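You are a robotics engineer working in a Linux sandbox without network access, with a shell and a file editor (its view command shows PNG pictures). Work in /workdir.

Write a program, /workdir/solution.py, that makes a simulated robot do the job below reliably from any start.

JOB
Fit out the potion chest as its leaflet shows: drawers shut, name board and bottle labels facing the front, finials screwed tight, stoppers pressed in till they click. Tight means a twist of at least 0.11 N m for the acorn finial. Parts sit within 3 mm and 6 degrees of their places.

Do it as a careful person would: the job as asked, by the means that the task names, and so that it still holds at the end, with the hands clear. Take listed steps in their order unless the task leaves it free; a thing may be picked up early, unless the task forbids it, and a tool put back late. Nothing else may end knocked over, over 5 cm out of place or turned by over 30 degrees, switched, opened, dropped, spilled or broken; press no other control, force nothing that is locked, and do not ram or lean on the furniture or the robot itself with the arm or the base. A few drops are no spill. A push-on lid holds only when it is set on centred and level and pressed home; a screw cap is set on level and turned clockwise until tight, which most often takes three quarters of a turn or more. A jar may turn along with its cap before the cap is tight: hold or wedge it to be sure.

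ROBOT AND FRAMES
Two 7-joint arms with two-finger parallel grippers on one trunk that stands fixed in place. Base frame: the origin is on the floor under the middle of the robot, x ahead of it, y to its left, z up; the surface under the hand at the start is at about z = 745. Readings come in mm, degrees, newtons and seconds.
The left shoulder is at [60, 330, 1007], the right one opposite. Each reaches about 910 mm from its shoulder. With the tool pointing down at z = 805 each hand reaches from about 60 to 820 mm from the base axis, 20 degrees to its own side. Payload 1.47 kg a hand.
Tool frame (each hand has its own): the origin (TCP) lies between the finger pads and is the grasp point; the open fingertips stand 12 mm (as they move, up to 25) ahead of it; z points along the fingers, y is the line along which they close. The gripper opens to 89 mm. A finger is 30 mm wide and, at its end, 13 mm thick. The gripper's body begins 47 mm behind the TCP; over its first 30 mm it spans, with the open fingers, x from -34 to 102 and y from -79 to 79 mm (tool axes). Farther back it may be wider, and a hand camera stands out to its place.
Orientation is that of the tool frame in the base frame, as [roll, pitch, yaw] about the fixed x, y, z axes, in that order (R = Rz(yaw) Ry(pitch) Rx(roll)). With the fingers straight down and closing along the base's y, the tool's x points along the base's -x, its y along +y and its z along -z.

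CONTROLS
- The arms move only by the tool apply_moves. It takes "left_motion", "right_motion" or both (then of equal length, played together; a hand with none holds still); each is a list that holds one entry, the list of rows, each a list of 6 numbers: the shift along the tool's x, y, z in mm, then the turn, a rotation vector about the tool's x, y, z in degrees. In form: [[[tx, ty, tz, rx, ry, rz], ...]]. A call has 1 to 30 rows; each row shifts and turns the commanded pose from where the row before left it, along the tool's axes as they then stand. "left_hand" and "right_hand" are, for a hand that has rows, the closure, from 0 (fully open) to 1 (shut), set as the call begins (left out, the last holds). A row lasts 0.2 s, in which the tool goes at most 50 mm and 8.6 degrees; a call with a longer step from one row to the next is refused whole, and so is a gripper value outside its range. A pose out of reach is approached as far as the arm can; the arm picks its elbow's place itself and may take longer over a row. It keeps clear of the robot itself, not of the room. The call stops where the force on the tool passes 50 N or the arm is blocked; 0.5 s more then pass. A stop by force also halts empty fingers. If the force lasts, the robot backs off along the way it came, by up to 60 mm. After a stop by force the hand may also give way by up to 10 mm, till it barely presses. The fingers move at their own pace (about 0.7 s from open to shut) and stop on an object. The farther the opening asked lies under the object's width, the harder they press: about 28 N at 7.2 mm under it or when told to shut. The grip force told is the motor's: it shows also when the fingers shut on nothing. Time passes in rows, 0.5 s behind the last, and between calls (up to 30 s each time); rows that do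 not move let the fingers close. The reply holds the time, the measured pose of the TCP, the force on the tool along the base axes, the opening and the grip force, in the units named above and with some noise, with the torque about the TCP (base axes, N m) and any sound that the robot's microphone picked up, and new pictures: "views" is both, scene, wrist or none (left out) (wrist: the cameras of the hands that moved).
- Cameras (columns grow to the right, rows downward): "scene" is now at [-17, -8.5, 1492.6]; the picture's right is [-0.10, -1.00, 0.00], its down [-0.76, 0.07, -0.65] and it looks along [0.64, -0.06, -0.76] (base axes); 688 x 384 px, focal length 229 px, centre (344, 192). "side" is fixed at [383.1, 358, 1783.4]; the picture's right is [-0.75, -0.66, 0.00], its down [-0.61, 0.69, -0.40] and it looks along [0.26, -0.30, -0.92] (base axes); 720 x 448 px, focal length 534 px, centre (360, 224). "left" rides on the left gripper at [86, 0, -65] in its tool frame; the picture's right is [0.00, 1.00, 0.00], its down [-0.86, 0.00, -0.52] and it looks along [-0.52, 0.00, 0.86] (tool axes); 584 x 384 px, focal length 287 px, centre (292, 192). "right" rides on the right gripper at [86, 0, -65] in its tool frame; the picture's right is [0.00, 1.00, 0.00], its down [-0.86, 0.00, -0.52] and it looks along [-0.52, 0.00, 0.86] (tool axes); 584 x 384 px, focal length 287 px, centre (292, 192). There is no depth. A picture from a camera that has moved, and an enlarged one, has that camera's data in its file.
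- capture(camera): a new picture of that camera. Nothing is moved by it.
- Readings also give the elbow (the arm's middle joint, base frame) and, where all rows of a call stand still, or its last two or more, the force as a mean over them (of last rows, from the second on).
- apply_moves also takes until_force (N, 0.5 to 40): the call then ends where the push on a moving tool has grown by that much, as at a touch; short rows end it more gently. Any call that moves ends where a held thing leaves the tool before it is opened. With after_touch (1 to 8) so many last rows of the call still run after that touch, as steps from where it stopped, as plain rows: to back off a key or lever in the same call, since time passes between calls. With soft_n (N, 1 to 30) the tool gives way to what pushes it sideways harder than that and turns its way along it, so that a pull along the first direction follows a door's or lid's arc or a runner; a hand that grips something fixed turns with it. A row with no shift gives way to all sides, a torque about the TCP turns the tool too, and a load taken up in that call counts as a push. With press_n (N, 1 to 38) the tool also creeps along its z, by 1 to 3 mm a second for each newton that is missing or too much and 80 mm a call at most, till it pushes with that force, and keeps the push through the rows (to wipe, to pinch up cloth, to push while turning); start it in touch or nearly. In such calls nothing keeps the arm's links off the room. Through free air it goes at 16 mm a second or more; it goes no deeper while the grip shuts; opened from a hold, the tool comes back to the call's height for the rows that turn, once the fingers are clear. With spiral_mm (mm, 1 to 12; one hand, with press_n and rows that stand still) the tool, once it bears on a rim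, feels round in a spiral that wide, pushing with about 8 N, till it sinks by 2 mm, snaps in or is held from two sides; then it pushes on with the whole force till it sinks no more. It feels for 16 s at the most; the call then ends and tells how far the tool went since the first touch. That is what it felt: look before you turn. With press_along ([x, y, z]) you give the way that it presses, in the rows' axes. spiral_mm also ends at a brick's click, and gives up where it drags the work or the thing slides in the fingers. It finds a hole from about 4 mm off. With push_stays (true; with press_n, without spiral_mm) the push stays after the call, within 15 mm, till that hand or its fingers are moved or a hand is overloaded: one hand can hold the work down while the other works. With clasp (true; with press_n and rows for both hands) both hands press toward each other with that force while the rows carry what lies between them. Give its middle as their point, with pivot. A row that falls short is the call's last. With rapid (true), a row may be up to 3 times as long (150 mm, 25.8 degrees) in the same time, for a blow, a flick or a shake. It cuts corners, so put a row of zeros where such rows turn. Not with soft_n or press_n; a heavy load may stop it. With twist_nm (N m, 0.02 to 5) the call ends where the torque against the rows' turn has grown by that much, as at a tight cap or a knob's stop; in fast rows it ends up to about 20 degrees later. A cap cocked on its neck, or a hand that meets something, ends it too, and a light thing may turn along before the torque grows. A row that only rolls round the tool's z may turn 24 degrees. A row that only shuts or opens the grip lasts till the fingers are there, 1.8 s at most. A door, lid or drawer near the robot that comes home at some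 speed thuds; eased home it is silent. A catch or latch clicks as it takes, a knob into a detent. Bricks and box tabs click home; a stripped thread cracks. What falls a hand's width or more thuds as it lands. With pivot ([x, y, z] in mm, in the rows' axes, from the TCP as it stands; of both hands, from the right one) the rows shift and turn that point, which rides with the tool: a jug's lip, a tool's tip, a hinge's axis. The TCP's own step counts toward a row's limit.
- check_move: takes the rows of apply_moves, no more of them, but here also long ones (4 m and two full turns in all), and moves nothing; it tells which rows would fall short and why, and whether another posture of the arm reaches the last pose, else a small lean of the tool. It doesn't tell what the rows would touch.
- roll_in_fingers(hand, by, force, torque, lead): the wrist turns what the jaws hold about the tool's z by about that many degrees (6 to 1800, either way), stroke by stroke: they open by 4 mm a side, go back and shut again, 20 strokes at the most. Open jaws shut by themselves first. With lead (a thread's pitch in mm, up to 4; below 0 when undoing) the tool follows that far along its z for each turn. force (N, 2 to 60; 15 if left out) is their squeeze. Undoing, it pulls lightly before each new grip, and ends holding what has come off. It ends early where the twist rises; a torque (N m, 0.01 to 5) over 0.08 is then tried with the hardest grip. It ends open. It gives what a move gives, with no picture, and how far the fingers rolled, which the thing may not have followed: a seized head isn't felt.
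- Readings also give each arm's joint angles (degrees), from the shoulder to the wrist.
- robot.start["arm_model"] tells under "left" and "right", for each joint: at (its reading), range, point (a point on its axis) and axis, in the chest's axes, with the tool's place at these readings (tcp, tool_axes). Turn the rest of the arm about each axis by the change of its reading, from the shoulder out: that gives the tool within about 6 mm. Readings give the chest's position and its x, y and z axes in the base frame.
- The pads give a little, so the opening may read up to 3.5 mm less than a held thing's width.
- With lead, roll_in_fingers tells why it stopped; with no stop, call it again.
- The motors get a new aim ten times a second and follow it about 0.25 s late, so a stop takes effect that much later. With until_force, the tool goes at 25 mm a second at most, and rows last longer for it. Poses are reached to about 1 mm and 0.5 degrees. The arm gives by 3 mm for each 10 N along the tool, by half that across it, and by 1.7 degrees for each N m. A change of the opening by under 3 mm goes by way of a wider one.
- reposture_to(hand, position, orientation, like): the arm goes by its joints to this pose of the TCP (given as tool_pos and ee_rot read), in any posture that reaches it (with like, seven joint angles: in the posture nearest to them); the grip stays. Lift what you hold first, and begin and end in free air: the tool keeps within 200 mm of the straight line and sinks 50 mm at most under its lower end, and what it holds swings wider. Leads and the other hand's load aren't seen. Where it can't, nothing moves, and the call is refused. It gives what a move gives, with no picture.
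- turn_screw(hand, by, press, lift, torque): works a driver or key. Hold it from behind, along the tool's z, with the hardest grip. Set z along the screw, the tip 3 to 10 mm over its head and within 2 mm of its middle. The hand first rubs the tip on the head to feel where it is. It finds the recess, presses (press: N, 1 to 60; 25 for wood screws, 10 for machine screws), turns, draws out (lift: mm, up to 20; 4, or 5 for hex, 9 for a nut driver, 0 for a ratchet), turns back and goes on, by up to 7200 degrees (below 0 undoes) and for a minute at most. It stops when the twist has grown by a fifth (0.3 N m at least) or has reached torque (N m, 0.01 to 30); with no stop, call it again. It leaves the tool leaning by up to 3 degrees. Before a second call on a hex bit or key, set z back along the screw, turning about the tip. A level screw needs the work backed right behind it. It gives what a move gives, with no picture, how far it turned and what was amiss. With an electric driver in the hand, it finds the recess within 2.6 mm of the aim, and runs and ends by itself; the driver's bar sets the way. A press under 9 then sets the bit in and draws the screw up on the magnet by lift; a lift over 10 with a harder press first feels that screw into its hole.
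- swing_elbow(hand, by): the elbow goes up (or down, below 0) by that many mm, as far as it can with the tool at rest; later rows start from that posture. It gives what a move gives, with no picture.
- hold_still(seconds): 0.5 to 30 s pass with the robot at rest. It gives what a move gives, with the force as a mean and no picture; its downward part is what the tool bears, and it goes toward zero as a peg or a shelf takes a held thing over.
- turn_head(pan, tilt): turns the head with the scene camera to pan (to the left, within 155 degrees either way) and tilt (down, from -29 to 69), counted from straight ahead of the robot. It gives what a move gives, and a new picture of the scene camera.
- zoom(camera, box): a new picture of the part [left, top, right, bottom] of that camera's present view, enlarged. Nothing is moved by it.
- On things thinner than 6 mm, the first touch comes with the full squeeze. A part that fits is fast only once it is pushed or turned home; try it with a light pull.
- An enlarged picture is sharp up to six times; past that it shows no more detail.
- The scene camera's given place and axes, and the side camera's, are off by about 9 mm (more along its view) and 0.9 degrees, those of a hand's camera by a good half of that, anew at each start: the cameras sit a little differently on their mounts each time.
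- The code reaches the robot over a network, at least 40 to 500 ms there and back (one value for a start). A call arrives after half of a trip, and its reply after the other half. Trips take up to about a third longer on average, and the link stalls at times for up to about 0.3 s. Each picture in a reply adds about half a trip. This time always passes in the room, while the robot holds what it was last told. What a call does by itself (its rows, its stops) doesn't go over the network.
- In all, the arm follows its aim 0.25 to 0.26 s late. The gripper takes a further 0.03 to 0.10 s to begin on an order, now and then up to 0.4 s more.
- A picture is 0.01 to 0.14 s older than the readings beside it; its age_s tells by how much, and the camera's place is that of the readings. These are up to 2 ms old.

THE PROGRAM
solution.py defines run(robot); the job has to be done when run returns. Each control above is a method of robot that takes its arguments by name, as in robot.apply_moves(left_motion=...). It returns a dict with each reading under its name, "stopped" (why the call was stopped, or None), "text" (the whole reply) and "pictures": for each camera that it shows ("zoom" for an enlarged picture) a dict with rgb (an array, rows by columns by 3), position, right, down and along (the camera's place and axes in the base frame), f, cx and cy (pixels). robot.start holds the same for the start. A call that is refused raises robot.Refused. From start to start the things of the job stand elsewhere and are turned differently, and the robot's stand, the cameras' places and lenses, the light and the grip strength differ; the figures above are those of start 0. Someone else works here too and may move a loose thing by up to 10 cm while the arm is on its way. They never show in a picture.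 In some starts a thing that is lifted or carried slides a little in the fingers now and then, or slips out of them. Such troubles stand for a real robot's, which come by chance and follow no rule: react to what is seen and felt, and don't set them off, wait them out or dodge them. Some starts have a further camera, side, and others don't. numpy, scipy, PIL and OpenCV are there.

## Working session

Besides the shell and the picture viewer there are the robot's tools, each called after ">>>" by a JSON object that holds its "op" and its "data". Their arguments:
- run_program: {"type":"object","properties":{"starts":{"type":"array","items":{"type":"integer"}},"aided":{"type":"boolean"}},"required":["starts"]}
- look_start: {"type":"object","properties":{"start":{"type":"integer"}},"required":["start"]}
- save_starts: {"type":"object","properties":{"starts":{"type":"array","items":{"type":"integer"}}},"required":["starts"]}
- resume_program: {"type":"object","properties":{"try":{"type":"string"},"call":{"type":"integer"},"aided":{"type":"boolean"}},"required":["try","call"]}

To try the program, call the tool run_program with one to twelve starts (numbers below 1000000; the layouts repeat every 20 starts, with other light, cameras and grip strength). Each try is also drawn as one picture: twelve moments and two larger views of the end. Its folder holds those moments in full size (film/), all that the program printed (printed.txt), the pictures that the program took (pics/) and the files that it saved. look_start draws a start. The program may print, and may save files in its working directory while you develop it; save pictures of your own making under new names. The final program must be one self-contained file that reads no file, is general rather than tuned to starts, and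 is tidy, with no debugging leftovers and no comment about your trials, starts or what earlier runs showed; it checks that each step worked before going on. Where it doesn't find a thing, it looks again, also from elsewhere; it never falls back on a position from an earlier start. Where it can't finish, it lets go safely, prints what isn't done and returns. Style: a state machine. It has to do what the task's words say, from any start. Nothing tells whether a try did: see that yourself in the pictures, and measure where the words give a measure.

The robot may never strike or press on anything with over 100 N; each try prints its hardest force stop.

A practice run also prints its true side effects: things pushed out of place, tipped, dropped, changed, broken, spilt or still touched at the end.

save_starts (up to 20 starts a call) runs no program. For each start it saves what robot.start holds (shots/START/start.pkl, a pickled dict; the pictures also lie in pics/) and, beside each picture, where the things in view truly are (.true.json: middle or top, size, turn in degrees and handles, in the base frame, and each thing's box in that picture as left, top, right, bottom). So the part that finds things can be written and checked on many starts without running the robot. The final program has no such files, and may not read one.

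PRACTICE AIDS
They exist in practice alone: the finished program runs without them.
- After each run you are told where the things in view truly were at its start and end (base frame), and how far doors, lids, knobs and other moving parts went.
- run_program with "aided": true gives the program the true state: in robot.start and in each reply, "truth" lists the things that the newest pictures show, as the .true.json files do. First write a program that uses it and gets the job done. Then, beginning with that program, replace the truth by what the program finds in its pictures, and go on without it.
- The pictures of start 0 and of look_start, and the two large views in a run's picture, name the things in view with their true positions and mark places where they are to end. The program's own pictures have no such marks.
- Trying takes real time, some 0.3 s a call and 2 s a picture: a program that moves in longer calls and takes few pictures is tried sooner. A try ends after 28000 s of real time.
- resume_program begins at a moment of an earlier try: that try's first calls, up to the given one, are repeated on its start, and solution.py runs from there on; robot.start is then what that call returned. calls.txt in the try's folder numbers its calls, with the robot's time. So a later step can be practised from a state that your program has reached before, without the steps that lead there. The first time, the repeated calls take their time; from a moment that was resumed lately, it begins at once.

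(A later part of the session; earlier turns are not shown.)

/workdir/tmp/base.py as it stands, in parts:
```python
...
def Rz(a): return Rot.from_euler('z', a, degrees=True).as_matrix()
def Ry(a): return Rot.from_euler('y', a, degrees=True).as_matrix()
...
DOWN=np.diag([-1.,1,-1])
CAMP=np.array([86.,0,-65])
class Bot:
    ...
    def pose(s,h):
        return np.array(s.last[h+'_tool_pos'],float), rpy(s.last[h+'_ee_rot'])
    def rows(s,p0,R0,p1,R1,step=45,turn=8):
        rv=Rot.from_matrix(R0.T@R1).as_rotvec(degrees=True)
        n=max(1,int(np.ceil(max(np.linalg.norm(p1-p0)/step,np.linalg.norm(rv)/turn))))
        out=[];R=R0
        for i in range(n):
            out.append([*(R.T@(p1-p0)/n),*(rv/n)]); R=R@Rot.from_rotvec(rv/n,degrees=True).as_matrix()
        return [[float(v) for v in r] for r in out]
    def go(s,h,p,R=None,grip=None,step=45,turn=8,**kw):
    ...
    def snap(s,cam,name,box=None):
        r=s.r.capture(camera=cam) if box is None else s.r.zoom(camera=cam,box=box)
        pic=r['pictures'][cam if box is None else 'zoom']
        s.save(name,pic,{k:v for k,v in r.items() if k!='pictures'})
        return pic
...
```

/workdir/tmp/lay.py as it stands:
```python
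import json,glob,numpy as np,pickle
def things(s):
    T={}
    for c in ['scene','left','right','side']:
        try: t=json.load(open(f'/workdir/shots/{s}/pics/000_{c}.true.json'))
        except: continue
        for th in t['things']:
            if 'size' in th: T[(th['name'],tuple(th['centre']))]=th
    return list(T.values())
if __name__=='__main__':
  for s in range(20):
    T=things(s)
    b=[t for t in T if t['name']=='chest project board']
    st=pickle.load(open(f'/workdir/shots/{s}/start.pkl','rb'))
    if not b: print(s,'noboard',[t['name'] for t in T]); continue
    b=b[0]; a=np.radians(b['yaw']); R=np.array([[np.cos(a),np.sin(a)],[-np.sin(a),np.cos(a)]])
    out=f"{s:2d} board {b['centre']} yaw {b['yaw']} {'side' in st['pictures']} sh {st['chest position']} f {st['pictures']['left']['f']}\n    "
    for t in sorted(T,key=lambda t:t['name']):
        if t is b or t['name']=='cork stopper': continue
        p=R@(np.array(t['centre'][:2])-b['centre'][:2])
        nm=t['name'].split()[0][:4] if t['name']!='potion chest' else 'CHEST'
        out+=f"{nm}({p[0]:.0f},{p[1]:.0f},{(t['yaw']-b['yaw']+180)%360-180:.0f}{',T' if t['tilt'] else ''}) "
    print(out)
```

View /workdir/tmp/m.png

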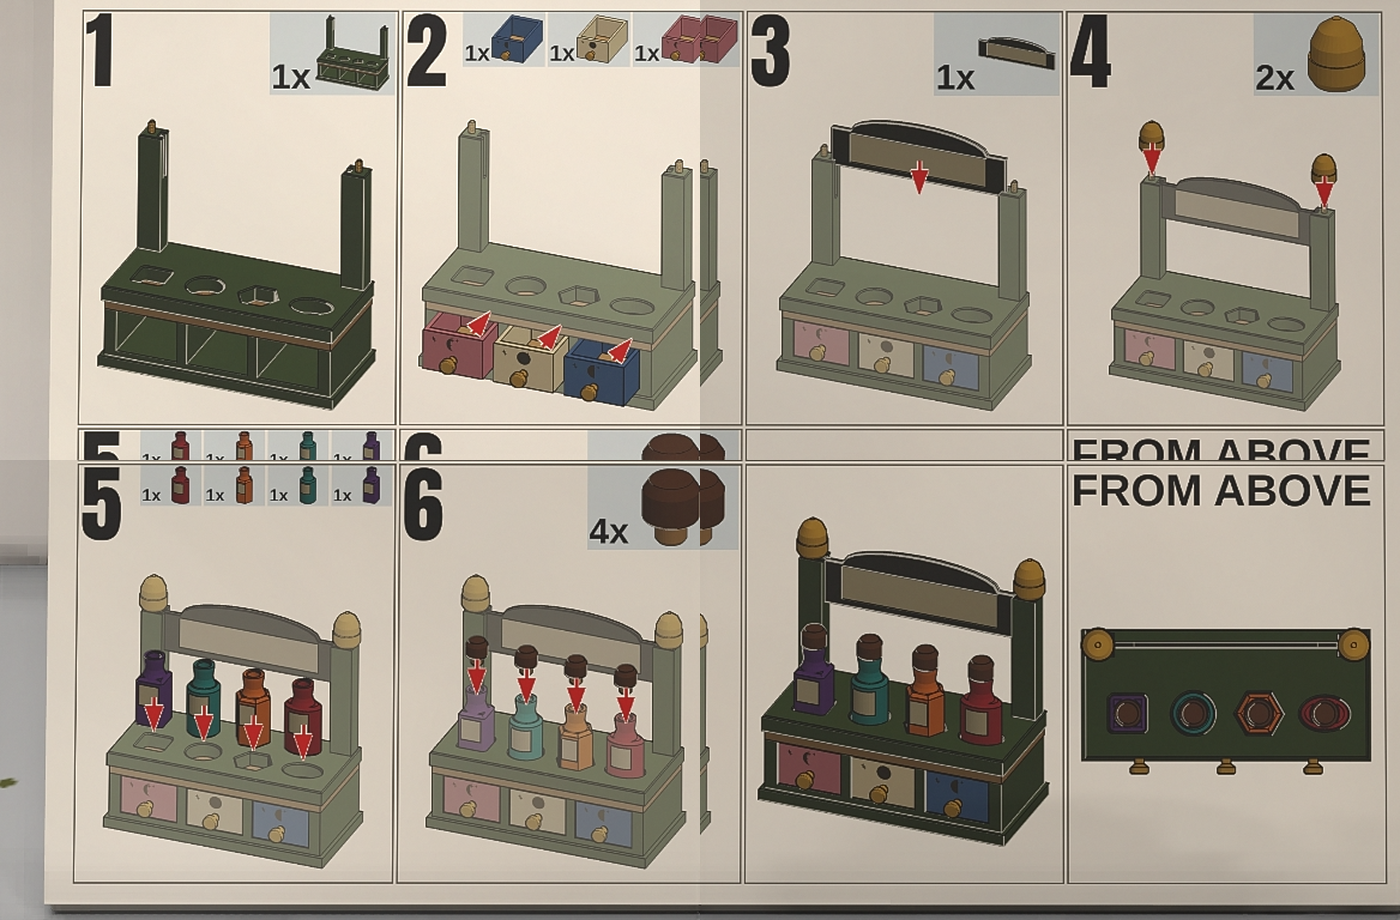

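View /workdir/tmp/m2.png

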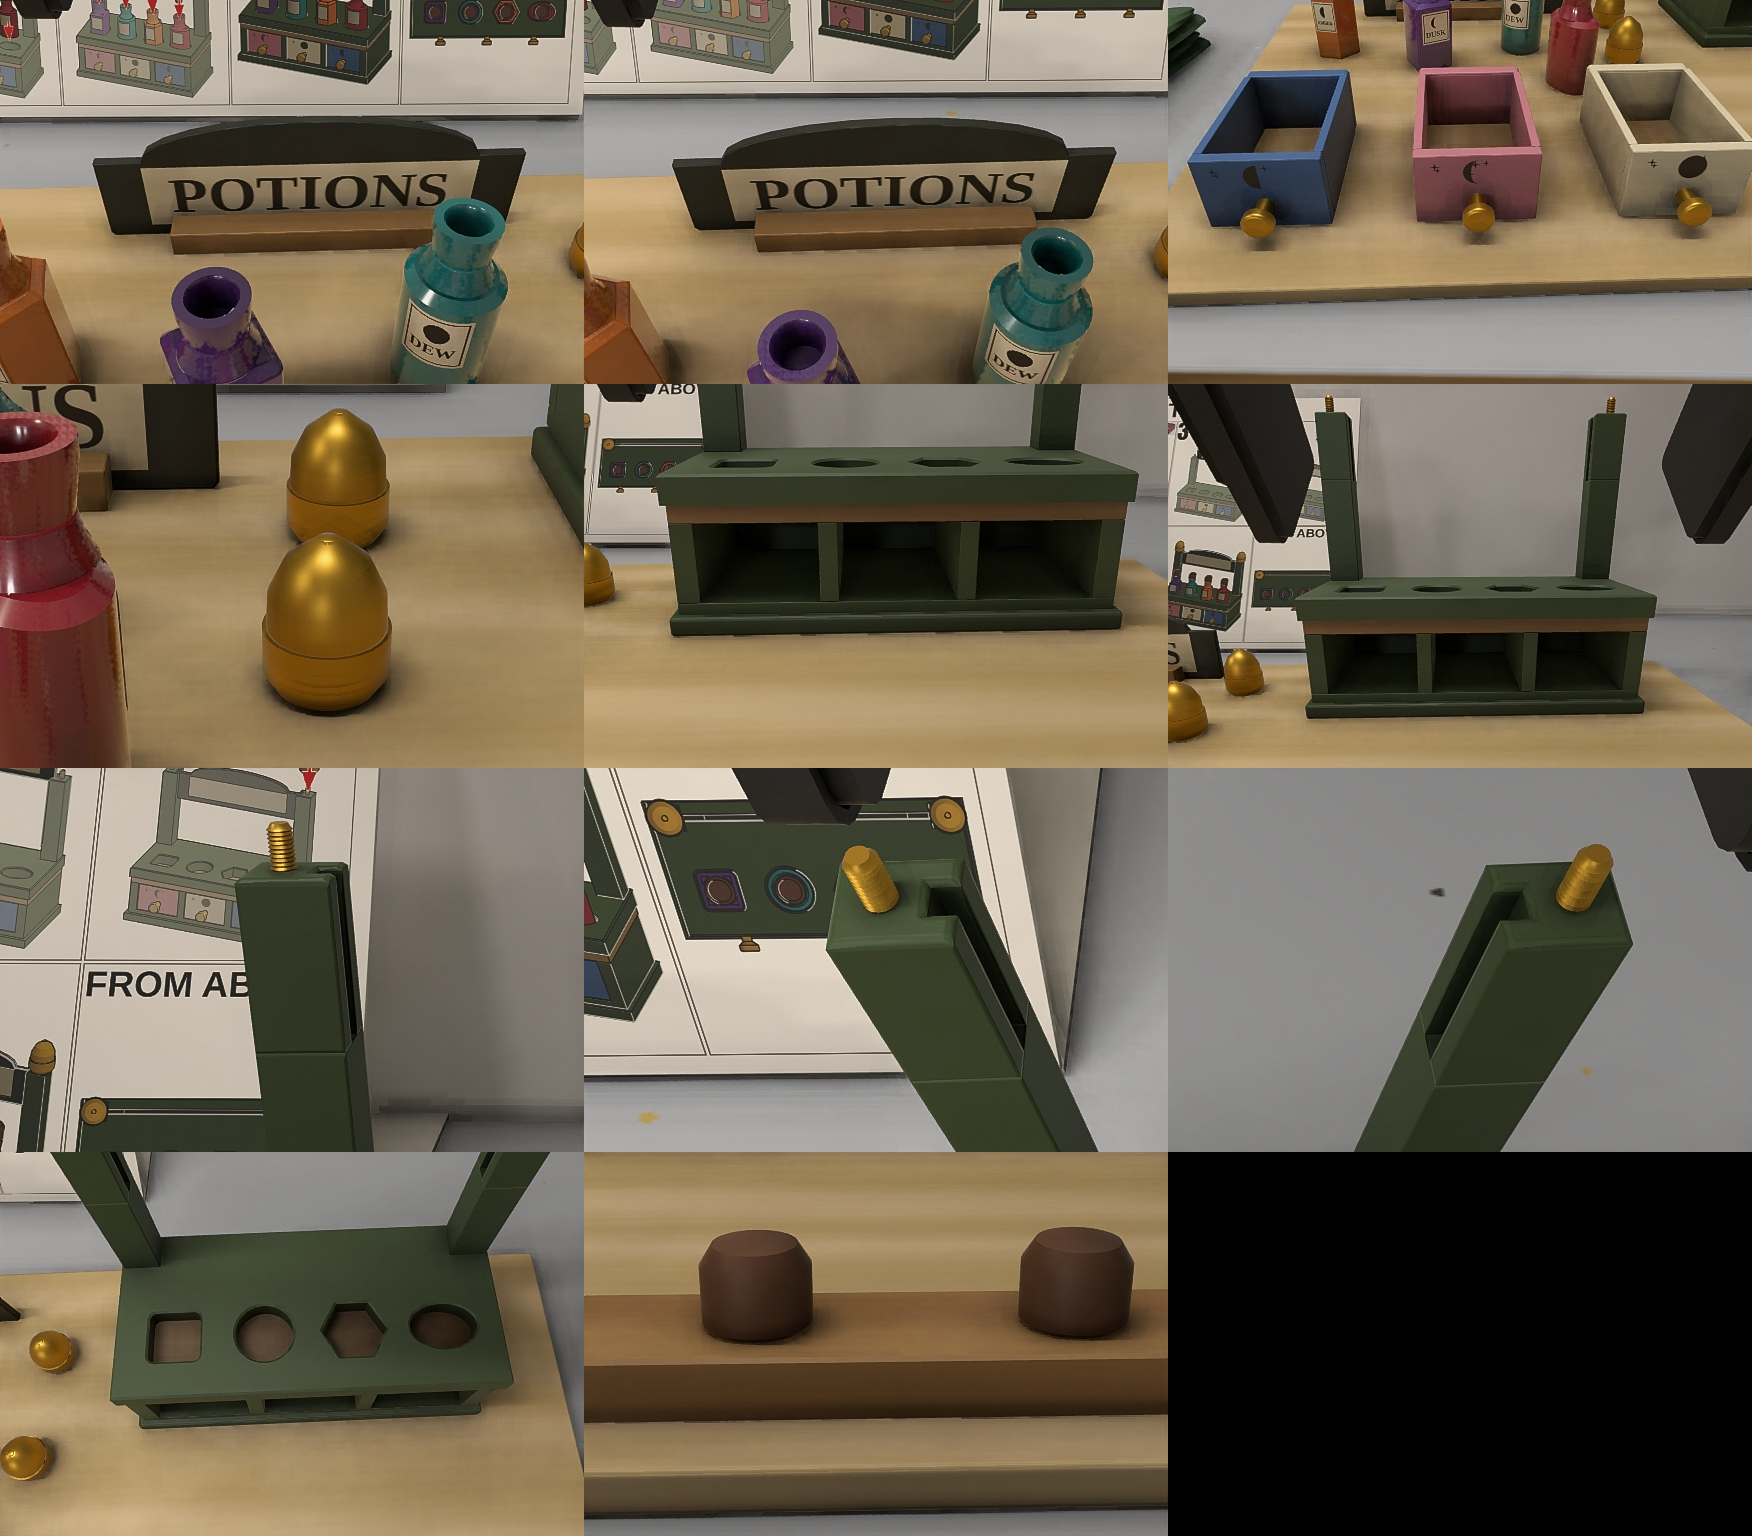

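```bash
cd /workdir
cat tmp/base.py > solution.py; cat >> solution.py <<'E'
def run(robot):
    b=Bot(robot)
    h='right'
    def mv(rows,**k):
        p0,R0=b.pose(h); t0=b.last['time']
        b.last=robot.apply_moves(right_motion=[rows],**k)
        p1,R1=b.pose(h)
        print(len(rows),rows[0],'-> d',np.round(R0.T@(p1-p0),2),np.round(Rot.from_matrix(R0.T@R1).as_rotvec(degrees=True),2),'dt',round(b.last['time']-t0,1),b.last['stopped'])
    mv([[0,0,0,0,0,0]])
    for i in range(3): mv([[0,0,30,0,0,0]]*2)
    mv([[0,0,0,0,0,0]])
    for i in range(4): mv([[0.3,0,0,0,0,0]])
    for i in range(4): mv([[-0.3,0,0,0,0,0]])
    for i in range(3): mv([[0,1,0,0,0,0]])
    for i in range(3): mv([[0,0,-1,0,0,0.3]])
    for i in range(2):
        mv([[0,-40,0,0,0,0]]*4); mv([[0,0,0,0,0,0]]); mv([[0,40,0,0,0,0]]*4); mv([[0,0,0,0,0,0]])
    mv([[0,-10,0,0,0,0]]*16); mv([[0,10,0,0,0,0]]*16)
    mv([[0,0,-20,0,0,0]]*5)
    mv([[0,0,0,0,0,20]]*9); mv([[0,0,0,0,0,-20]]*9)
    print(robot.check_move(right_motion=[[[-400,0,0,0,0,0],[0,0,0,0,0,-90]]]))
    for g in [0.2,0.4,0.6,0.8,1.0,0.5,0]:
        mv([[0,0,0,0,0,0]],right_hand=g); print(g,b.last['right_grip_width'],b.last['right_finger_force'])
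E
```

```text
(no output)
```

>>> {"op": "run_program", "data": {"starts": [0]}}

```text
start 0: the program ran to its end; ended at 51 s after 40 calls; force stops 0; side effects: none; picture: runs/004_start0/film.png
truly, at the start (base frame, mm): potion chest middle [683.0, -133.0, 854.0], turned -87.0 degrees; pink chest drawer middle [469.0, 152.0, 773.0], turned -87.0 degrees; cream chest drawer middle [473.0, 57.0, 773.0], turned -87.0 degrees; blue chest drawer middle [464.0, 247.0, 773.0], turned -87.0 degrees; potions name board middle [701.0, 158.0, 783.0], turned -87.0 degrees; purple potion bottle middle [600.0, 183.0, 789.0], turned -62.0 degrees; teal potion bottle middle [628.0, 115.0, 789.0], turned -117.0 degrees; orange potion bottle middle [621.0, 255.0, 789.0], turned -102.0 degrees; red potion bottle middle [567.0, 88.0, 789.0], turned 34.0 degrees; acorn finial middle [609.0, 41.0, 770.0], turned 110.0 degrees; acorn finial middle [677.0, 37.0, 770.0], turned 93.0 degrees; cork stopper middle [441.0, -55.0, 770.0], turned 93.0 degrees; cork stopper middle [444.0, -115.0, 770.0], turned 93.0 degrees; cork stopper middle [447.0, -175.0, 770.0], turned 93.0 degrees; cork stopper middle [450.0, -234.0, 770.0], turned 93.0 degrees; chest project board middle [574.0, 2.0, 755.0], turned -87.0 degrees
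truly, at the end (base frame, mm): potion chest middle [683.0, -133.0, 854.0], turned -87.0 degrees; pink chest drawer middle [469.0, 152.0, 773.0], turned -87.0 degrees; cream chest drawer middle [473.0, 57.0, 773.0], turned -87.0 degrees; blue chest drawer middle [464.0, 247.0, 773.0], turned -87.0 degrees; potions name board middle [701.0, 158.0, 783.0], turned -87.0 degrees; purple potion bottle middle [600.0, 183.0, 789.0], turned -62.0 degrees; teal potion bottle middle [628.0, 115.0, 789.0], turned -117.0 degrees; orange potion bottle middle [621.0, 255.0, 789.0], turned -102.0 degrees; red potion bottle middle [567.0, 88.0, 789.0], turned 34.0 degrees; acorn finial middle [609.0, 41.0, 770.0], turned 110.0 degrees; acorn finial middle [677.0, 37.0, 770.0], turned 93.0 degrees; cork stopper middle [441.0, -55.0, 770.0], turned 93.0 degrees; cork stopper middle [444.0, -115.0, 770.0], turned 93.0 degrees; cork stopper middle [447.0, -175.0, 770.0], turned 93.0 degrees; cork stopper middle [450.0, -234.0, 770.0], turned 93.0 degrees; chest project board middle [574.0, 2.0, 755.0], turned -87.0 degrees
.   0. ] [0. 0. 0.] dt 0.8 None
1 [0, 1, 0, 0, 0, 0] -> d [ 1.  -0.   1.1] [0. 0. 0.] dt 0.8 None
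1 [0, 1, 0, 0, 0, 0] -> d [-0.2  1.6  0. ] [ 0.   0.  -0.1] dt 0.8 None
1 [0, 0, -1, 0, 0, 0.3] -> d [-0.2  0.1 -1.2] [-0.  -0.   0.6] dt 0.8 None
1 [0, 0, -1, 0, 0, 0.3] -> d [ 0.1 -0.3 -1.4] [0. 0. 0.] dt 0.8 None
1 [0, 0, -1, 0, 0, 0.3] -> d [ 0.   0.1 -1.2] [0.  0.  0.5] dt 0.8 None
4 [0, -40, 0, 0, 0, 0] -> d [  -0.67 -158.81    1.1 ] [ 0.  -0.  -0.1] dt 2.2 None
1 [0, 0, 0, 0, 0, 0] -> d [ 0.89 -0.81  0.  ] [-0.   0.   0.1] dt 1.5 None
4 [0, 40, 0, 0, 0, 0] -> d [ -0.91 159.84  -0.9 ] [0. 0. 0.] dt 2.2 None
1 [0, 0, 0, 0, 0, 0] -> d [-0.18  1.3   0.1 ] [0. 0. 0.] dt 1.5 None
4 [0, -40, 0, 0, 0, 0] -> d [ 2.8300e+00 -1.5897e+02 -1.0000e-01] [0. 0. 0.] dt 2.2 None
1 [0, 0, 0, 0, 0, 0] -> d [ 0.1 -0.  -0.1] [0. 0. 0.] dt 1.6 None
4 [0, 40, 0, 0, 0, 0] -> d [ -4.   160.59  -0.3 ] [0.2 0.  0. ] dt 1.4 None
1 [0, 0, 0, 0, 0, 0] -> d [ 0.29 -0.7   0.1 ] [-0.2 -0.  -0. ] dt 0.8 None
16 [0, -10, 0, 0, 0, 0] -> d [ 1.4500e+00 -1.6345e+02 -1.0000e-01] [-0.1 -0.1 -0. ] dt 3.8 None
16 [0, 10, 0, 0, 0, 0] -> d [-1.6000e-01  1.6273e+02  8.8000e-01] [ 0.2  0.1 -0.1] dt 3.8 None
5 [0, 0, -20, 0, 0, 0] -> d [   0.88   -1.49 -100.6 ] [-0.2 -0.1  0.1] dt 1.6 None
9 [0, 0, 0, 0, 0, 20] -> d [0.  0.2 0.5] [-4.700e-01  1.600e-01 -1.799e+02] dt 2.4 None
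9 [0, 0, 0, 0, 0, -20] -> d [0.41 0.19 0.6 ] [ 6.300e-01 -1.600e-01  1.797e+02] dt 2.4 None
{'stopped': None, 'text': 'right hand would fall short: row 1, 2 (row 1: the arm is stretched; short by 76.0 mm and 0.0 degrees; no clear posture reaches the last pose from here; it does with the tool turned by [0.0, -30.0, 0.0] degrees about the base axes)', 'right hand would fall short': 'row 1, 2 (row 1: the arm is stretched; short by 76.0 mm and 0.0 degrees; no clear posture reaches the last pose from here; it does with the tool turned by [0.0, -30.0, 0.0] degrees about the base axes)', 'pictures': {}}
1 [0, 0, 0, 0, 0, 0] -> d [0.  0.1 0.1] [ 0.  -0.   0.2] dt 1.1 None
0.2 70.9 0.0
1 [0, 0, 0, 0, 0, 0] -> d [-0.  -0.1 -0. ] [0. 0. 0.] dt 1.2 None
0.4 52.8 0.0
1 [0, 0, 0, 0, 0, 0] -> d [-0.1  0.   0. ] [0. 0. 0.] dt 1.0 None
0.6 36.0 0.1
1 [0, 0, 0, 0, 0, 0] -> d [0. 0. 0.] [0. 0. 0.] dt 1.0 None
0.8 18.2 0.1
1 [0, 0, 0, 0, 0, 0] -> d [ 0.1 -0.  -0. ] [0. 0. 0.] dt 1.0 None
1.0 0.0 22.6
1 [0, 0, 0, 0, 0, 0] -> d [-0.1  0.   0. ] [0. 0. 0.] dt 1.3 None
0.5 44.5 0.1
1 [0, 0, 0, 0, 0, 0] -> d [0. 0. 0.] [0. 0. 0.] dt 1.2 None
0 88.9 0.1
```

```bash
cd /workdir; cut -c1-900 runs/004*/printed.txt | head -30
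```

```text
1 [0, 0, 0, 0, 0, 0] -> d [-0.  -0.2 -0. ] [0. 0. 0.] dt 0.8 None
2 [0, 0, 30, 0, 0, 0] -> d [-0.1 -1.1 59.5] [0. 0. 0.] dt 1.0 None
2 [0, 0, 30, 0, 0, 0] -> d [-0.7 -0.3 60.8] [-0.   0.1  0. ] dt 1.0 None
2 [0, 0, 30, 0, 0, 0] -> d [-1.6  1.4 60.1] [ 0.1 -0.  -0.1] dt 1.0 None
1 [0, 0, 0, 0, 0, 0] -> d [-0.2  0.1 -0.6] [-0.1 -0.1  0.1] dt 0.8 None
1 [0.3, 0, 0, 0, 0, 0] -> d [ 0.   0.  -0.1] [0. 0. 0.] dt 0.8 None
1 [0.3, 0, 0, 0, 0, 0] -> d [1.5 0.1 0. ] [0. 0. 0.] dt 0.8 None
1 [0.3, 0, 0, 0, 0, 0] -> d [1.1 0.2 1. ] [0. 0. 0.] dt 0.8 None
1 [0.3, 0, 0, 0, 0, 0] -> d [ 0.1 -1.1 -0.9] [0. 0. 0.] dt 0.8 None
1 [-0.3, 0, 0, 0, 0, 0] -> d [ 0.  -0.   0.1] [0. 0. 0.] dt 0.9 None
1 [-0.3, 0, 0, 0, 0, 0] -> d [ 0.   1.  -0.1] [0. 0. 0.] dt 0.8 None
1 [-0.3, 0, 0, 0, 0, 0] -> d [-0.  -0.1 -0. ] [0. 0. 0.] dt 0.8 None
1 [-0.3, 0, 0, 0, 0, 0] -> d [0. 0. 0.] [0. 0. 0.] dt 0.8 None
1 [0, 1, 0, 0, 0, 0] -> d [-1.2  1.   0. ] [0. 0. 0.] dt 0.8 None
1 [0, 1, 0, 0, 0, 0] -> d [ 1.  -0.   1.1] [0. 0. 0.] dt 0.8 None
1 [0, 1, 0, 0, 0, 0] -> d [-0.2  1.6  0. ] [ 0.   0.  -0.1] dt 0.8 None
1 [0, 0, -1, 0, 0, 0.3] -> d [-0.2  0.1 -1.2] [-0.  -0.   0.6] dt 0.8 None
1 [0, 0, -1, 0, 0, 0.3] -> d [ 0.1 -0.3 -1.4] [0. 0. 0.] dt 0.8 None
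1 [0, 0, -1, 0, 0, 0.3] -> d [ 0.   0.1 -1.2] [0.  0.  0.5] dt 0.8 None
4 [0, -40, 0, 0, 0, 0] -> d [  -0.67 -158.81    1.1 ] [ 0.  -0.  -0.1] dt 2.2 None
1 [0, 0, 0, 0, 0, 0] -> d [ 0.89 -0.81  0.  ] [-0.   0.   0.1] dt 1.5 None
4 [0, 40, 0, 0, 0, 0] -> d [ -0.91 159.84  -0.9 ] [0. 0. 0.] dt 2.2 None
1 [0, 0, 0, 0, 0, 0] -> d [-0.18  1.3   0.1 ] [0. 0. 0.] dt 1.5 None
4 [0, -40, 0, 0, 0, 0] -> d [ 2.8300e+00 -1.5897e+02 -1.0000e-01] [0. 0. 0.] dt 2.2 None
1 [0, 0, 0, 0, 0, 0] -> d [ 0.1 -0.  -0.1] [0. 0. 0.] dt 1.6 None
4 [0, 40, 0, 0, 0, 0] -> d [ -4.   160.59  -0.3 ] [0.2 0.  0. ] dt 1.4 None
1 [0, 0, 0, 0, 0, 0] -> d [ 0.29 -0.7   0.1 ] [-0.2 -0.  -0. ] dt 0.8 None
16 [0, -10, 0, 0, 0, 0] -> d [ 1.4500e+00 -1.6345e+02 -1.0000e-01] [-0.1 -0.1 -0. ] dt 3.8 None
16 [0, 10, 0, 0, 0, 0] -> d [-1.6000e-01  1.6273e+02  8.8000e-01] [ 0.2  0.1 -0.1] dt 3.8 None
5 [0, 0, -20, 0, 0, 0] -> d [   0.88   -1.49 -100.6 ] [-0.2 -0.1  0.1] dt 1.6 None
```

```bash
cd /workdir; cat tmp/base.py > solution.py; cat >> solution.py <<'E'
def run(robot):
    b=Bot(robot)
    h='right'
    log=[]
    def mv(rows,tag,**k):
        b.last=robot.apply_moves(right_motion=[rows],**k)
        log.append((tag,rows,{k:v for k,v in b.last.items() if k!='pictures'}))
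    mv([[-25,0,40,0,0,0]]*5,'go')
    for ax in range(3):
        r=[0]*6; r[ax]=0.2
        for i in range(25): mv([r],'ax%d+'%ax)
        r=[0]*6; r[ax]=-0.2
        for i in range(25): mv([r],'ax%d-'%ax)
    for i in range(20): mv([[0,0.2,0,0,0,0]],'soft',soft_n=20)
    for i in range(20): mv([[0,0.2,0,0,0,0]],'until',until_force=20)
    for i in range(10): mv([[0,0,0,0,0,0]],'zero')
    for i in range(10): mv([[0,0,-10,0,0,0],[0,0,10,0,0,0]],'updown')
    pickle.dump(log,open('log.pkl','wb'))
E
```

```text
(no output)
```

>>> {"op": "run_program", "data": {"starts": [0]}}

```text
start 0: the program ran to its end; ended at 173 s after 211 calls; force stops 0; side effects: none; picture: runs/005_start0/film.png
truly, at the start (base frame, mm): potion chest middle [683.0, -133.0, 854.0], turned -87.0 degrees; pink chest drawer middle [469.0, 152.0, 773.0], turned -87.0 degrees; cream chest drawer middle [473.0, 57.0, 773.0], turned -87.0 degrees; blue chest drawer middle [464.0, 247.0, 773.0], turned -87.0 degrees; potions name board middle [701.0, 158.0, 783.0], turned -87.0 degrees; purple potion bottle middle [600.0, 183.0, 789.0], turned -62.0 degrees; teal potion bottle middle [628.0, 115.0, 789.0], turned -117.0 degrees; orange potion bottle middle [621.0, 255.0, 789.0], turned -102.0 degrees; red potion bottle middle [567.0, 88.0, 789.0], turned 34.0 degrees; acorn finial middle [609.0, 41.0, 770.0], turned 110.0 degrees; acorn finial middle [677.0, 37.0, 770.0], turned 93.0 degrees; cork stopper middle [441.0, -55.0, 770.0], turned 93.0 degrees; cork stopper middle [444.0, -115.0, 770.0], turned 93.0 degrees; cork stopper middle [447.0, -175.0, 770.0], turned 93.0 degrees; cork stopper middle [450.0, -234.0, 770.0], turned 93.0 degrees; chest project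 board middle [574.0, 2.0, 755.0], turned -87.0 degrees
truly, at the end (base frame, mm): potion chest middle [683.0, -133.0, 854.0], turned -87.0 degrees; pink chest drawer middle [469.0, 152.0, 773.0], turned -87.0 degrees; cream chest drawer middle [473.0, 57.0, 773.0], turned -87.0 degrees; blue chest drawer middle [464.0, 247.0, 773.0], turned -87.0 degrees; potions name board middle [701.0, 158.0, 783.0], turned -87.0 degrees; purple potion bottle middle [600.0, 183.0, 789.0], turned -62.0 degrees; teal potion bottle middle [628.0, 115.0, 789.0], turned -117.0 degrees; orange potion bottle middle [621.0, 255.0, 789.0], turned -102.0 degrees; red potion bottle middle [567.0, 88.0, 789.0], turned 34.0 degrees; acorn finial middle [609.0, 41.0, 770.0], turned 110.0 degrees; acorn finial middle [677.0, 37.0, 770.0], turned 93.0 degrees; cork stopper middle [441.0, -55.0, 770.0], turned 93.0 degrees; cork stopper middle [444.0, -115.0, 770.0], turned 93.0 degrees; cork stopper middle [447.0, -175.0, 770.0], turned 93.0 degrees; cork stopper middle [450.0, -234.0, 770.0], turned 93.0 degrees; chest project board middle [574.0, 2.0, 755.0], turned -87.0 degrees
```

```bash
cd /workdir; python3 - <<'E'
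import pickle,glob,numpy as np
log=pickle.load(open(glob.glob('runs/005*/log.pkl')[0],'rb'))
cmd=np.array([371.6,-123.4,1108.1]); D=np.diag([-1,1,-1.])
prev=None
for tag,rows,r in log:
    cmd=cmd+D@np.sum(rows,0)[:3]
    J=np.array(r['right_joint angles']);P=np.array(r['right_tool_pos'])
    if prev is None or np.abs(P-prev[1]).max()>0.25 or tag!=prev[2]:
        print(tag,np.round(cmd-[496.6,-123.4,908.1],1),'err',np.round(P-cmd,1),'dJ',np.round((J-prev[0])*10).astype(int) if prev else J)
    prev=(J,P,tag)
E
```

```text
go [ 0.  0. -0.] err [-1.1 -2.  -2.1] dJ [  53.2    7.1  -28.8  119.9    4.2   54.2 -158. ]
ax0+ [-0.2  0.  -0. ] err [-1.  -1.3 -1.9] dJ [ 0 -2  0  2 -1 -3  2]
ax0+ [-0.6  0.  -0. ] err [-0.6 -0.1 -1. ] dJ [ 1  0  1 -2  0  2  1]
ax0+ [-1.6  0.  -0. ] err [ 0.2 -0.5  0.4] dJ [ 0 -2  0  0 -1  2  0]
ax0+ [-2.  0. -0.] err [-0.5 -0.4 -0.8] dJ [ 0  0  0  3 -1 -2  1]
ax0+ [-2.4  0.  -0. ] err [-0.2 -0.3  0.4] dJ [ 0 -1  0 -1  0  2  1]
ax0+ [-2.6  0.  -0. ] err [ 0.2  0.5 -0.8] dJ [ 0  3  1  0  1 -1  0]
ax0+ [-2.8  0.  -0. ] err [ 0.6 -0.8 -0.7] dJ [ 0 -2  0  1 -1 -1 -1]
ax0+ [-3.4  0.  -0. ] err [-0.  -0.4 -0.6] dJ [ 0 -2  0  2 -1 -1  2]
ax0+ [-3.6  0.  -0. ] err [ 0.2 -0.5  0.4] dJ [ 0 -1  0 -1 -1  2  0]
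ax0+ [-4.6  0.  -0. ] err [0.1 0.1 0.4] dJ [ 1 -2  0  2 -2 -1  2]
ax0+ [-4.8  0.  -0. ] err [-0.6  0.   0.5] dJ [ 0 -2  1  2 -1  0  1]
ax0- [-4.8  0.  -0. ] err [ 0.3 -0.4  0.2] dJ [-1  2  0 -2  2  0 -1]
ax0- [-4.4  0.  -0. ] err [-0.  -0.3 -0.8] dJ [ 0  1  0  1  1 -1 -1]
ax0- [-4.2  0.  -0. ] err [-0.3 -1.3  0.5] dJ [ 0 -2 -1  0 -1  1  0]
ax0- [-4.  0. -0.] err [-0.4 -0.2 -0.7] dJ [ 0  2  1  0  1 -2  0]
ax0- [-3.8  0.  -0. ] err [ 0.3 -0.5 -0.9] dJ [-1  2  0 -2  1  1 -1]
ax0- [-3.6  0.  -0. ] err [-0.6 -0.4 -0.5] dJ [ 0 -2  0  2 -1 -1  1]
ax0- [-3.4  0.  -0. ] err [-0.9  0.8 -0.9] dJ [ 1  1  1 -2  0  1  1]
ax0- [-3.2  0.  -0. ] err [-0.5 -0.7  0.2] dJ [-2 -1  0  0  0  1 -1]
ax0- [-2.8  0.  -0. ] err [ 0.2  0.6 -0.1] dJ [ 0  3  0 -3  2  1 -1]
ax0- [-2.6  0.  -0. ] err [-0.4  0.1  0. ] dJ [ 0 -1  0  1 -1  0  0]
ax0- [-2.4  0.  -0. ] err [-0.7  0.1 -0.8] dJ [ 0  1  0  0  1 -2  0]
ax0- [-2.2  0.  -0. ] err [ 0.6 -0.3 -0.7] dJ [-1  2  0 -2  1  1 -2]
ax0- [-2.  0. -0.] err [ 0.5 -0.2 -0.4] dJ [0 0 0 0 0 0 0]
ax0- [-0.8  0.  -0. ] err [-0.9 -1.1 -0.5] dJ [-1 -1  0  1 -1  0 -1]
ax0- [-0.6  0.  -0. ] err [-0.  -1.2 -0.6] dJ [-1  2  0 -2  1  1 -1]
ax0- [-0.4  0.  -0. ] err [-0.3 -0.1 -0.4] dJ [ 1  1  1 -1  1  0  1]
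ax1+ [ 0.   0.2 -0. ] err [-0.7 -0.4 -0.4] dJ [0 0 0 0 0 0 0]
ax1+ [ 0.  1. -0.] err [-0.7 -0.2 -0.4] dJ [ 0  1  1 -2  0  0  0]
ax1+ [ 0.   1.4 -0. ] err [-0.3 -0.6  0. ] dJ [-1  0  0 -2  0  1  0]
ax1+ [ 0.   1.6 -0. ] err [ 0.  -1.  -0.1] dJ [1 0 0 0 0 0 0]
ax1+ [ 0.  2. -0.] err [ 0.1 -0.2  0.3] dJ [ 0  1  1 -1  1  0  1]
ax1+ [ 0.   2.4 -0. ] err [ 0.  -0.9 -1. ] dJ [ 0  1  0  1  0 -1 -1]
ax1+ [ 0.   2.6 -0. ] err [ 0.  -1.  -0.1] dJ [ 0 -1  0 -1  0  1  1]
ax1+ [ 0.   2.8 -0. ] err [ 0.1 -0.   0. ] dJ [ 0  1  1 -1  0  1  1]
ax1+ [ 0.   3.2 -0. ] err [-1.1 -0.3  0.1] dJ [ 0 -2  0  2 -1 -1  1]
ax1+ [ 0.   3.4 -0. ] err [-1.   0.3  0.4] dJ [ 1  1  1 -1  1  0  1]
ax1+ [ 0.   3.6 -0. ] err [ 0.1 -0.   0.1] dJ [-1  2  0 -2  1  1 -2]
ax1+ [ 0.   3.8 -0. ] err [-1.  -0.  -0.2] dJ [ 0 -2  0  2 -2 -1  2]
ax1+ [ 0.   4.8 -0. ] err [-0.8  0.1  0.1] dJ [ 1  1  1 -2  0  1  0]
ax1+ [ 0.  5. -0.] err [-0.6  0.8  1. ] dJ [ 0  0  0 -1  0  1  1]
ax1- [ 0.   4.8 -0. ] err [-0.7  0.1  0.2] dJ [-1  0  0  1  0 -1 -1]
ax1- [ 0.   4.6 -0. ] err [-0.8 -0.5  0.2] dJ [ 0 -1  0  2 -1 -1  0]
ax1- [ 0.   3.8 -0. ] err [-0.8 -0.9  0.1] dJ [-1 -1 -1  2  0  0 -1]
ax1- [ 0.   3.6 -0. ] err [-1.   0.5  0. ] dJ [ 1  1  1 -2  0  1  1]
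ax1- [ 0.   3.4 -0. ] err [ 0.1 -0.5  0.4] dJ [-2  1 -1  0  1  0 -2]
ax1- [ 0.   2.6 -0. ] err [1.1 0.1 0.2] dJ [-1  1 -1 -2  1  0 -1]
ax1- [ 0.   2.4 -0. ] err [ 1.1 -0.7  0.2] dJ [ 0  0  0  1 -1  0 -1]
ax1- [ 0.  2. -0.] err [0.9 0.8 0.2] dJ [ 0  0  1 -1  1  0  1]
ax1- [ 0.   1.8 -0. ] err [ 1.  -0.   0.1] dJ [ 0  0 -1  1 -1  0 -1]
ax1- [ 0.   1.6 -0. ] err [ 0.8 -0.8  0.1] dJ [-1 -2  0  1  0  0 -1]
ax1- [ 0.  1. -0.] err [-0.2  0.2 -1.2] dJ [ 1 -1  1  3 -1 -3  1]
ax1- [ 0.   0.8 -0. ] err [-0.5 -0.8 -0.8] dJ [-1 -2 -1  1  0  0  0]
ax1- [ 0.   0.2 -0. ] err [-0.2 -0.3  0.2] dJ [ 0 -1  0 -1 -1  2  0]
ax2+ [ 0.   0.  -0.2] err [-0.2 -0.1  0.2] dJ [0 0 0 0 0 0 0]
ax2+ [ 0.   0.  -0.8] err [-0.4 -0.1 -0.1] dJ [ 0  1  1  1  1 -2  0]
ax2+ [ 0.   0.  -1.6] err [-0.5 -0.9  0.5] dJ [-1 -1 -1  1 -1  0 -1]
ax2+ [ 0.  0. -2.] err [0.7 0.1 1.2] dJ [ 0  3  1 -3  2  1  0]
ax2+ [ 0.   0.  -2.2] err [ 0.5 -1.3  0. ] dJ [-1  0 -1  2  0 -2 -2]
ax2+ [ 0.   0.  -2.4] err [0.7 0.1 0.7] dJ [ 0  1  1 -1  0  0  1]
ax2+ [ 0.   0.  -2.8] err [-0.6  0.  -0.4] dJ [ 1 -1  1  3  0 -2  1]
ax2+ [ 0.   0.  -3.6] err [ 0.3 -1.4  0.1] dJ [-2  1 -1  0  0 -1 -2]
ax2+ [ 0.   0.  -3.8] err [ 0.1 -0.1  0.3] dJ [1 0 1 0 0 0 1]
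ax2+ [ 0.   0.  -4.2] err [-0.9 -0.2  0.7] dJ [ 1 -2  0  2 -1  0  1]
ax2+ [ 0.   0.  -4.4] err [ 0.2 -0.5 -0.2] dJ [-1  3  0 -2  2 -1 -1]
ax2+ [ 0.   0.  -4.8] err [-1.1 -0.1  0.3] dJ [ 0 -2  0  3 -1 -1  1]
ax2+ [ 0.  0. -5.] err [ 0.  -0.3  0.5] dJ [-1  2  0 -2  1  1 -1]
ax2- [ 0.   0.  -4.8] err [-0.1 -0.2 -0.9] dJ [ 0  1  1  0  0 -2  0]
ax2- [ 0.   0.  -4.6] err [ 0.  -0.3  0.2] dJ [ 0 -1  0  0 -1  1  0]
ax2- [ 0.   0.  -4.2] err [-0.1 -0.1  0.8] dJ [ 0 -1  0 -1 -1  1  1]
ax2- [ 0.  0. -4.] err [-0.9  0.   0.5] dJ [ 1 -2  0  2 -1  0  1]
ax2- [ 0.   0.  -3.2] err [ 0.  -0.1 -0.5] dJ [-1  2  0 -2  1  0 -1]
ax2- [ 0.   0.  -2.6] err [0.1 0.  0. ] dJ [ 0 -1  0 -1 -1  2  0]
ax2- [ 0.   0.  -2.2] err [-0.2 -0.3  0.7] dJ [ 0 -1  0 -1  0  1  1]
ax2- [ 0.  0. -2.] err [ 1.  -0.5 -0.5] dJ [-1  3  0 -1  1 -1 -2]
ax2- [ 0.   0.  -1.8] err [ 0.5 -0.3 -0.2] dJ [ 0 -1  0  1  0  1  1]
ax2- [ 0.   0.  -1.6] err [-0.4  0.  -0.4] dJ [ 1 -2  1  2 -2 -1  1]
ax2- [ 0.   0.  -0.6] err [-0.4 -1.1 -0.5] dJ [-1 -2 -1  0 -2  1  0]
ax2- [ 0.   0.  -0.4] err [ 0.5  0.1 -0.7] dJ [ 0  3  1 -3  2  1 -1]
ax2- [ 0.   0.  -0.2] err [ 0.5 -0.1  0. ] dJ [ 0 -1  0 -1 -1  2  1]
soft [ 0.   0.2 -0. ] err [ 0.5  0.8 -0.2] dJ [ 0  1  1 -1  1  0  0]
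soft [ 0.   1.2 -0. ] err [ 0.7  1.  -0.4] dJ [ 1  1  1 -1  0  0  1]
soft [ 0.   2.2 -0. ] err [0.7 1.  0. ] dJ [ 0  1  1 -1  1  0  1]
soft [ 0.   3.2 -0. ] err [ 0.9  0.7 -0.1] dJ [ 0  1  0 -2  0  1  0]
until [ 0.   4.2 -0. ] err [ 1.   0.8 -0.3] dJ [ 0  1  1 -2  1  0  1]
until [ 0.   4.8 -0. ] err [-0.1  1.2 -0.2] dJ [ 1 -1  1  1 -1  0  2]
until [ 0.   5.2 -0. ] err [1.2 0.3 0. ] dJ [-1  2  0 -2  1  0 -1]
until [ 0.   5.4 -0. ] err [ 0.1  0.5 -0.3] dJ [ 1 -2  0  2 -1 -1  1]
until [ 0.   5.8 -0. ] err [0.1 1.2 0.6] dJ [ 0  0  1 -2  0  1  1]
until [ 0.   7.2 -0. ] err [ 0.1 -0.3 -0.2] dJ [ 0  1  0  1  1 -1  0]
until [ 0.   7.4 -0. ] err [ 0.   0.6 -0.3] dJ [ 0  1  1 -1  0  0  0]
zero [ 0.  8. -0.] err [ 0.1 -0.1 -0.3] dJ [0 0 0 0 0 0 0]
updown [ 0.  8. -0.] err [-0.4  0.1  0.7] dJ [-2 -1  2  0 -1  2  2]
updown [ 0.  8. -0.] err [-0.2 -0.   0.4] dJ [-2  0  2  0  0 -1  0]
updown [ 0.  8. -0.] err [0.  0.8 0.3] dJ [-2  1  3 -2  0  1  0]
updown [ 0.  8. -0.] err [ 1.3  0.8 -1.3] dJ [-3  3  2  0  1 -2 -2]
updown [ 0.  8. -0.] err [0.9 1.7 0. ] dJ [-1 -1  2 -2 -1  2  2]
updown [ 0.  8. -0.] err [0.9 0.5 0.2] dJ [-3 -1  2  2 -1 -1  0]
updown [ 0.  8. -0.] err [ 0.9  1.3 -0.6] dJ [-1  1  2 -1  1 -1  0]
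updown [ 0.  8. -0.] err [ 0.6  1.  -1. ] dJ [-2 -1  2  2 -1 -1  1]
updown [ 0.  8. -0.] err [ 0.9 -0.5 -0.6] dJ [-3 -1  2  0 -1  1 -1]
updown [ 0.  8. -0.] err [ 1.2 -0.6 -0.5] dJ [-2  1  2 -1  0  1  0]
```

```bash
cd /workdir
cat tmp/base.py > solution.py; cat >> solution.py <<'E'
def proj(p,X):
    d=np.array(X,float)-p['position']; z=d@p['along']
    return np.array([p['cx']+p['f']*(d@p['right'])/z,p['cy']+p['f']*(d@p['down'])/z])
def run(robot):
    b=Bot(robot); h='right'
    T={}
    for t in robot.start['truth']: T.setdefault(t['name'],t)
    pickle.dump(robot.start['truth'],open('truth.pkl','wb'))
    def zm(name,X,k):
        P,R=b.pose(h)
        p=dict(position=P+R@CAMP,right=R@[0,1,0],down=R@[-.8555,0,-.5177],along=R@[-.5177,0,.8555],f=287.1,cx=292,cy=192)
        u,v=proj(p,X); w=292/k; hh=192/k
        u=np.clip(u,w,584-w); v=np.clip(v,hh,384-hh)
        b.snap(h,name,[float(u-w),float(v-hh),float(u+w),float(v+hh)])
    def view(t,az,el,d,zmin):
        R=Rz(az-180)@Ry(el-59)@DOWN
        while True:
            p=np.array(t)-R@np.array([-.5177,0,.8555])*d-R@CAMP
            if p[2]>=zmin: break
            d+=5
        b.go(h,p,R); b.last=robot.hold_still(seconds=0.5)
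    b.go('left',[300,480,1108])
    for i,g in enumerate([0,0.3,0.5,0.7,0.9,1.0]):
        b.last=robot.apply_moves(right_motion=[[[0]*6]],right_hand=g); b.last=robot.hold_still(seconds=0.5)
        b.snap(h,f'fing{i}')
    b.last=robot.apply_moves(right_motion=[[[0]*6]],right_hand=0)
    c=np.array(T['potion chest']['centre'])
    for i,(az,el,d,zmin) in enumerate([(170,25,330,900),(150,35,300,930),(160,55,300,1010),(120,45,300,1000),(90,59,300,1010),(45,65,300,1010),(0,70,300,1010),(-45,70,300,1010),(-90,65,300,1010),(90,80,280,1010),(150,80,280,1010)]):
        view(c,az,el,d,zmin)
        b.snap(h,f'ch{i}')
        zm(f'ch{i}a',c+[0,60,-30],2.5); zm(f'ch{i}b',c+[0,-60,-30],2.5); zm(f'ch{i}c',c+[40,100,70],4); zm(f'ch{i}d',c+[40,-100,70],4)
    b.go(h,[400,-50,1050],DOWN)
    for i,(az,el,d,zmin) in enumerate([(180,35,260,870),(150,59,240,870),(100,59,240,870),(50,59,240,870),(0,59,240,870),(-50,59,240,870),(-100,59,240,870),(90,85,240,870)]):
        view([480,0,790],az,el,d,zmin)
        b.snap(h,f'pt{i}')
        for n in ['purple potion bottle','teal potion bottle','orange potion bottle','red potion bottle','acorn finial']:
            zm(f'pt{i}_{n[:3]}',T[n]['centre'],3.5)
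        zm(f'pt{i}_nam',T['potions name board']['centre'],2)
        zm(f'pt{i}_pin',T['pink chest drawer']['centre'],2)
E
```

```text
(no output)
```

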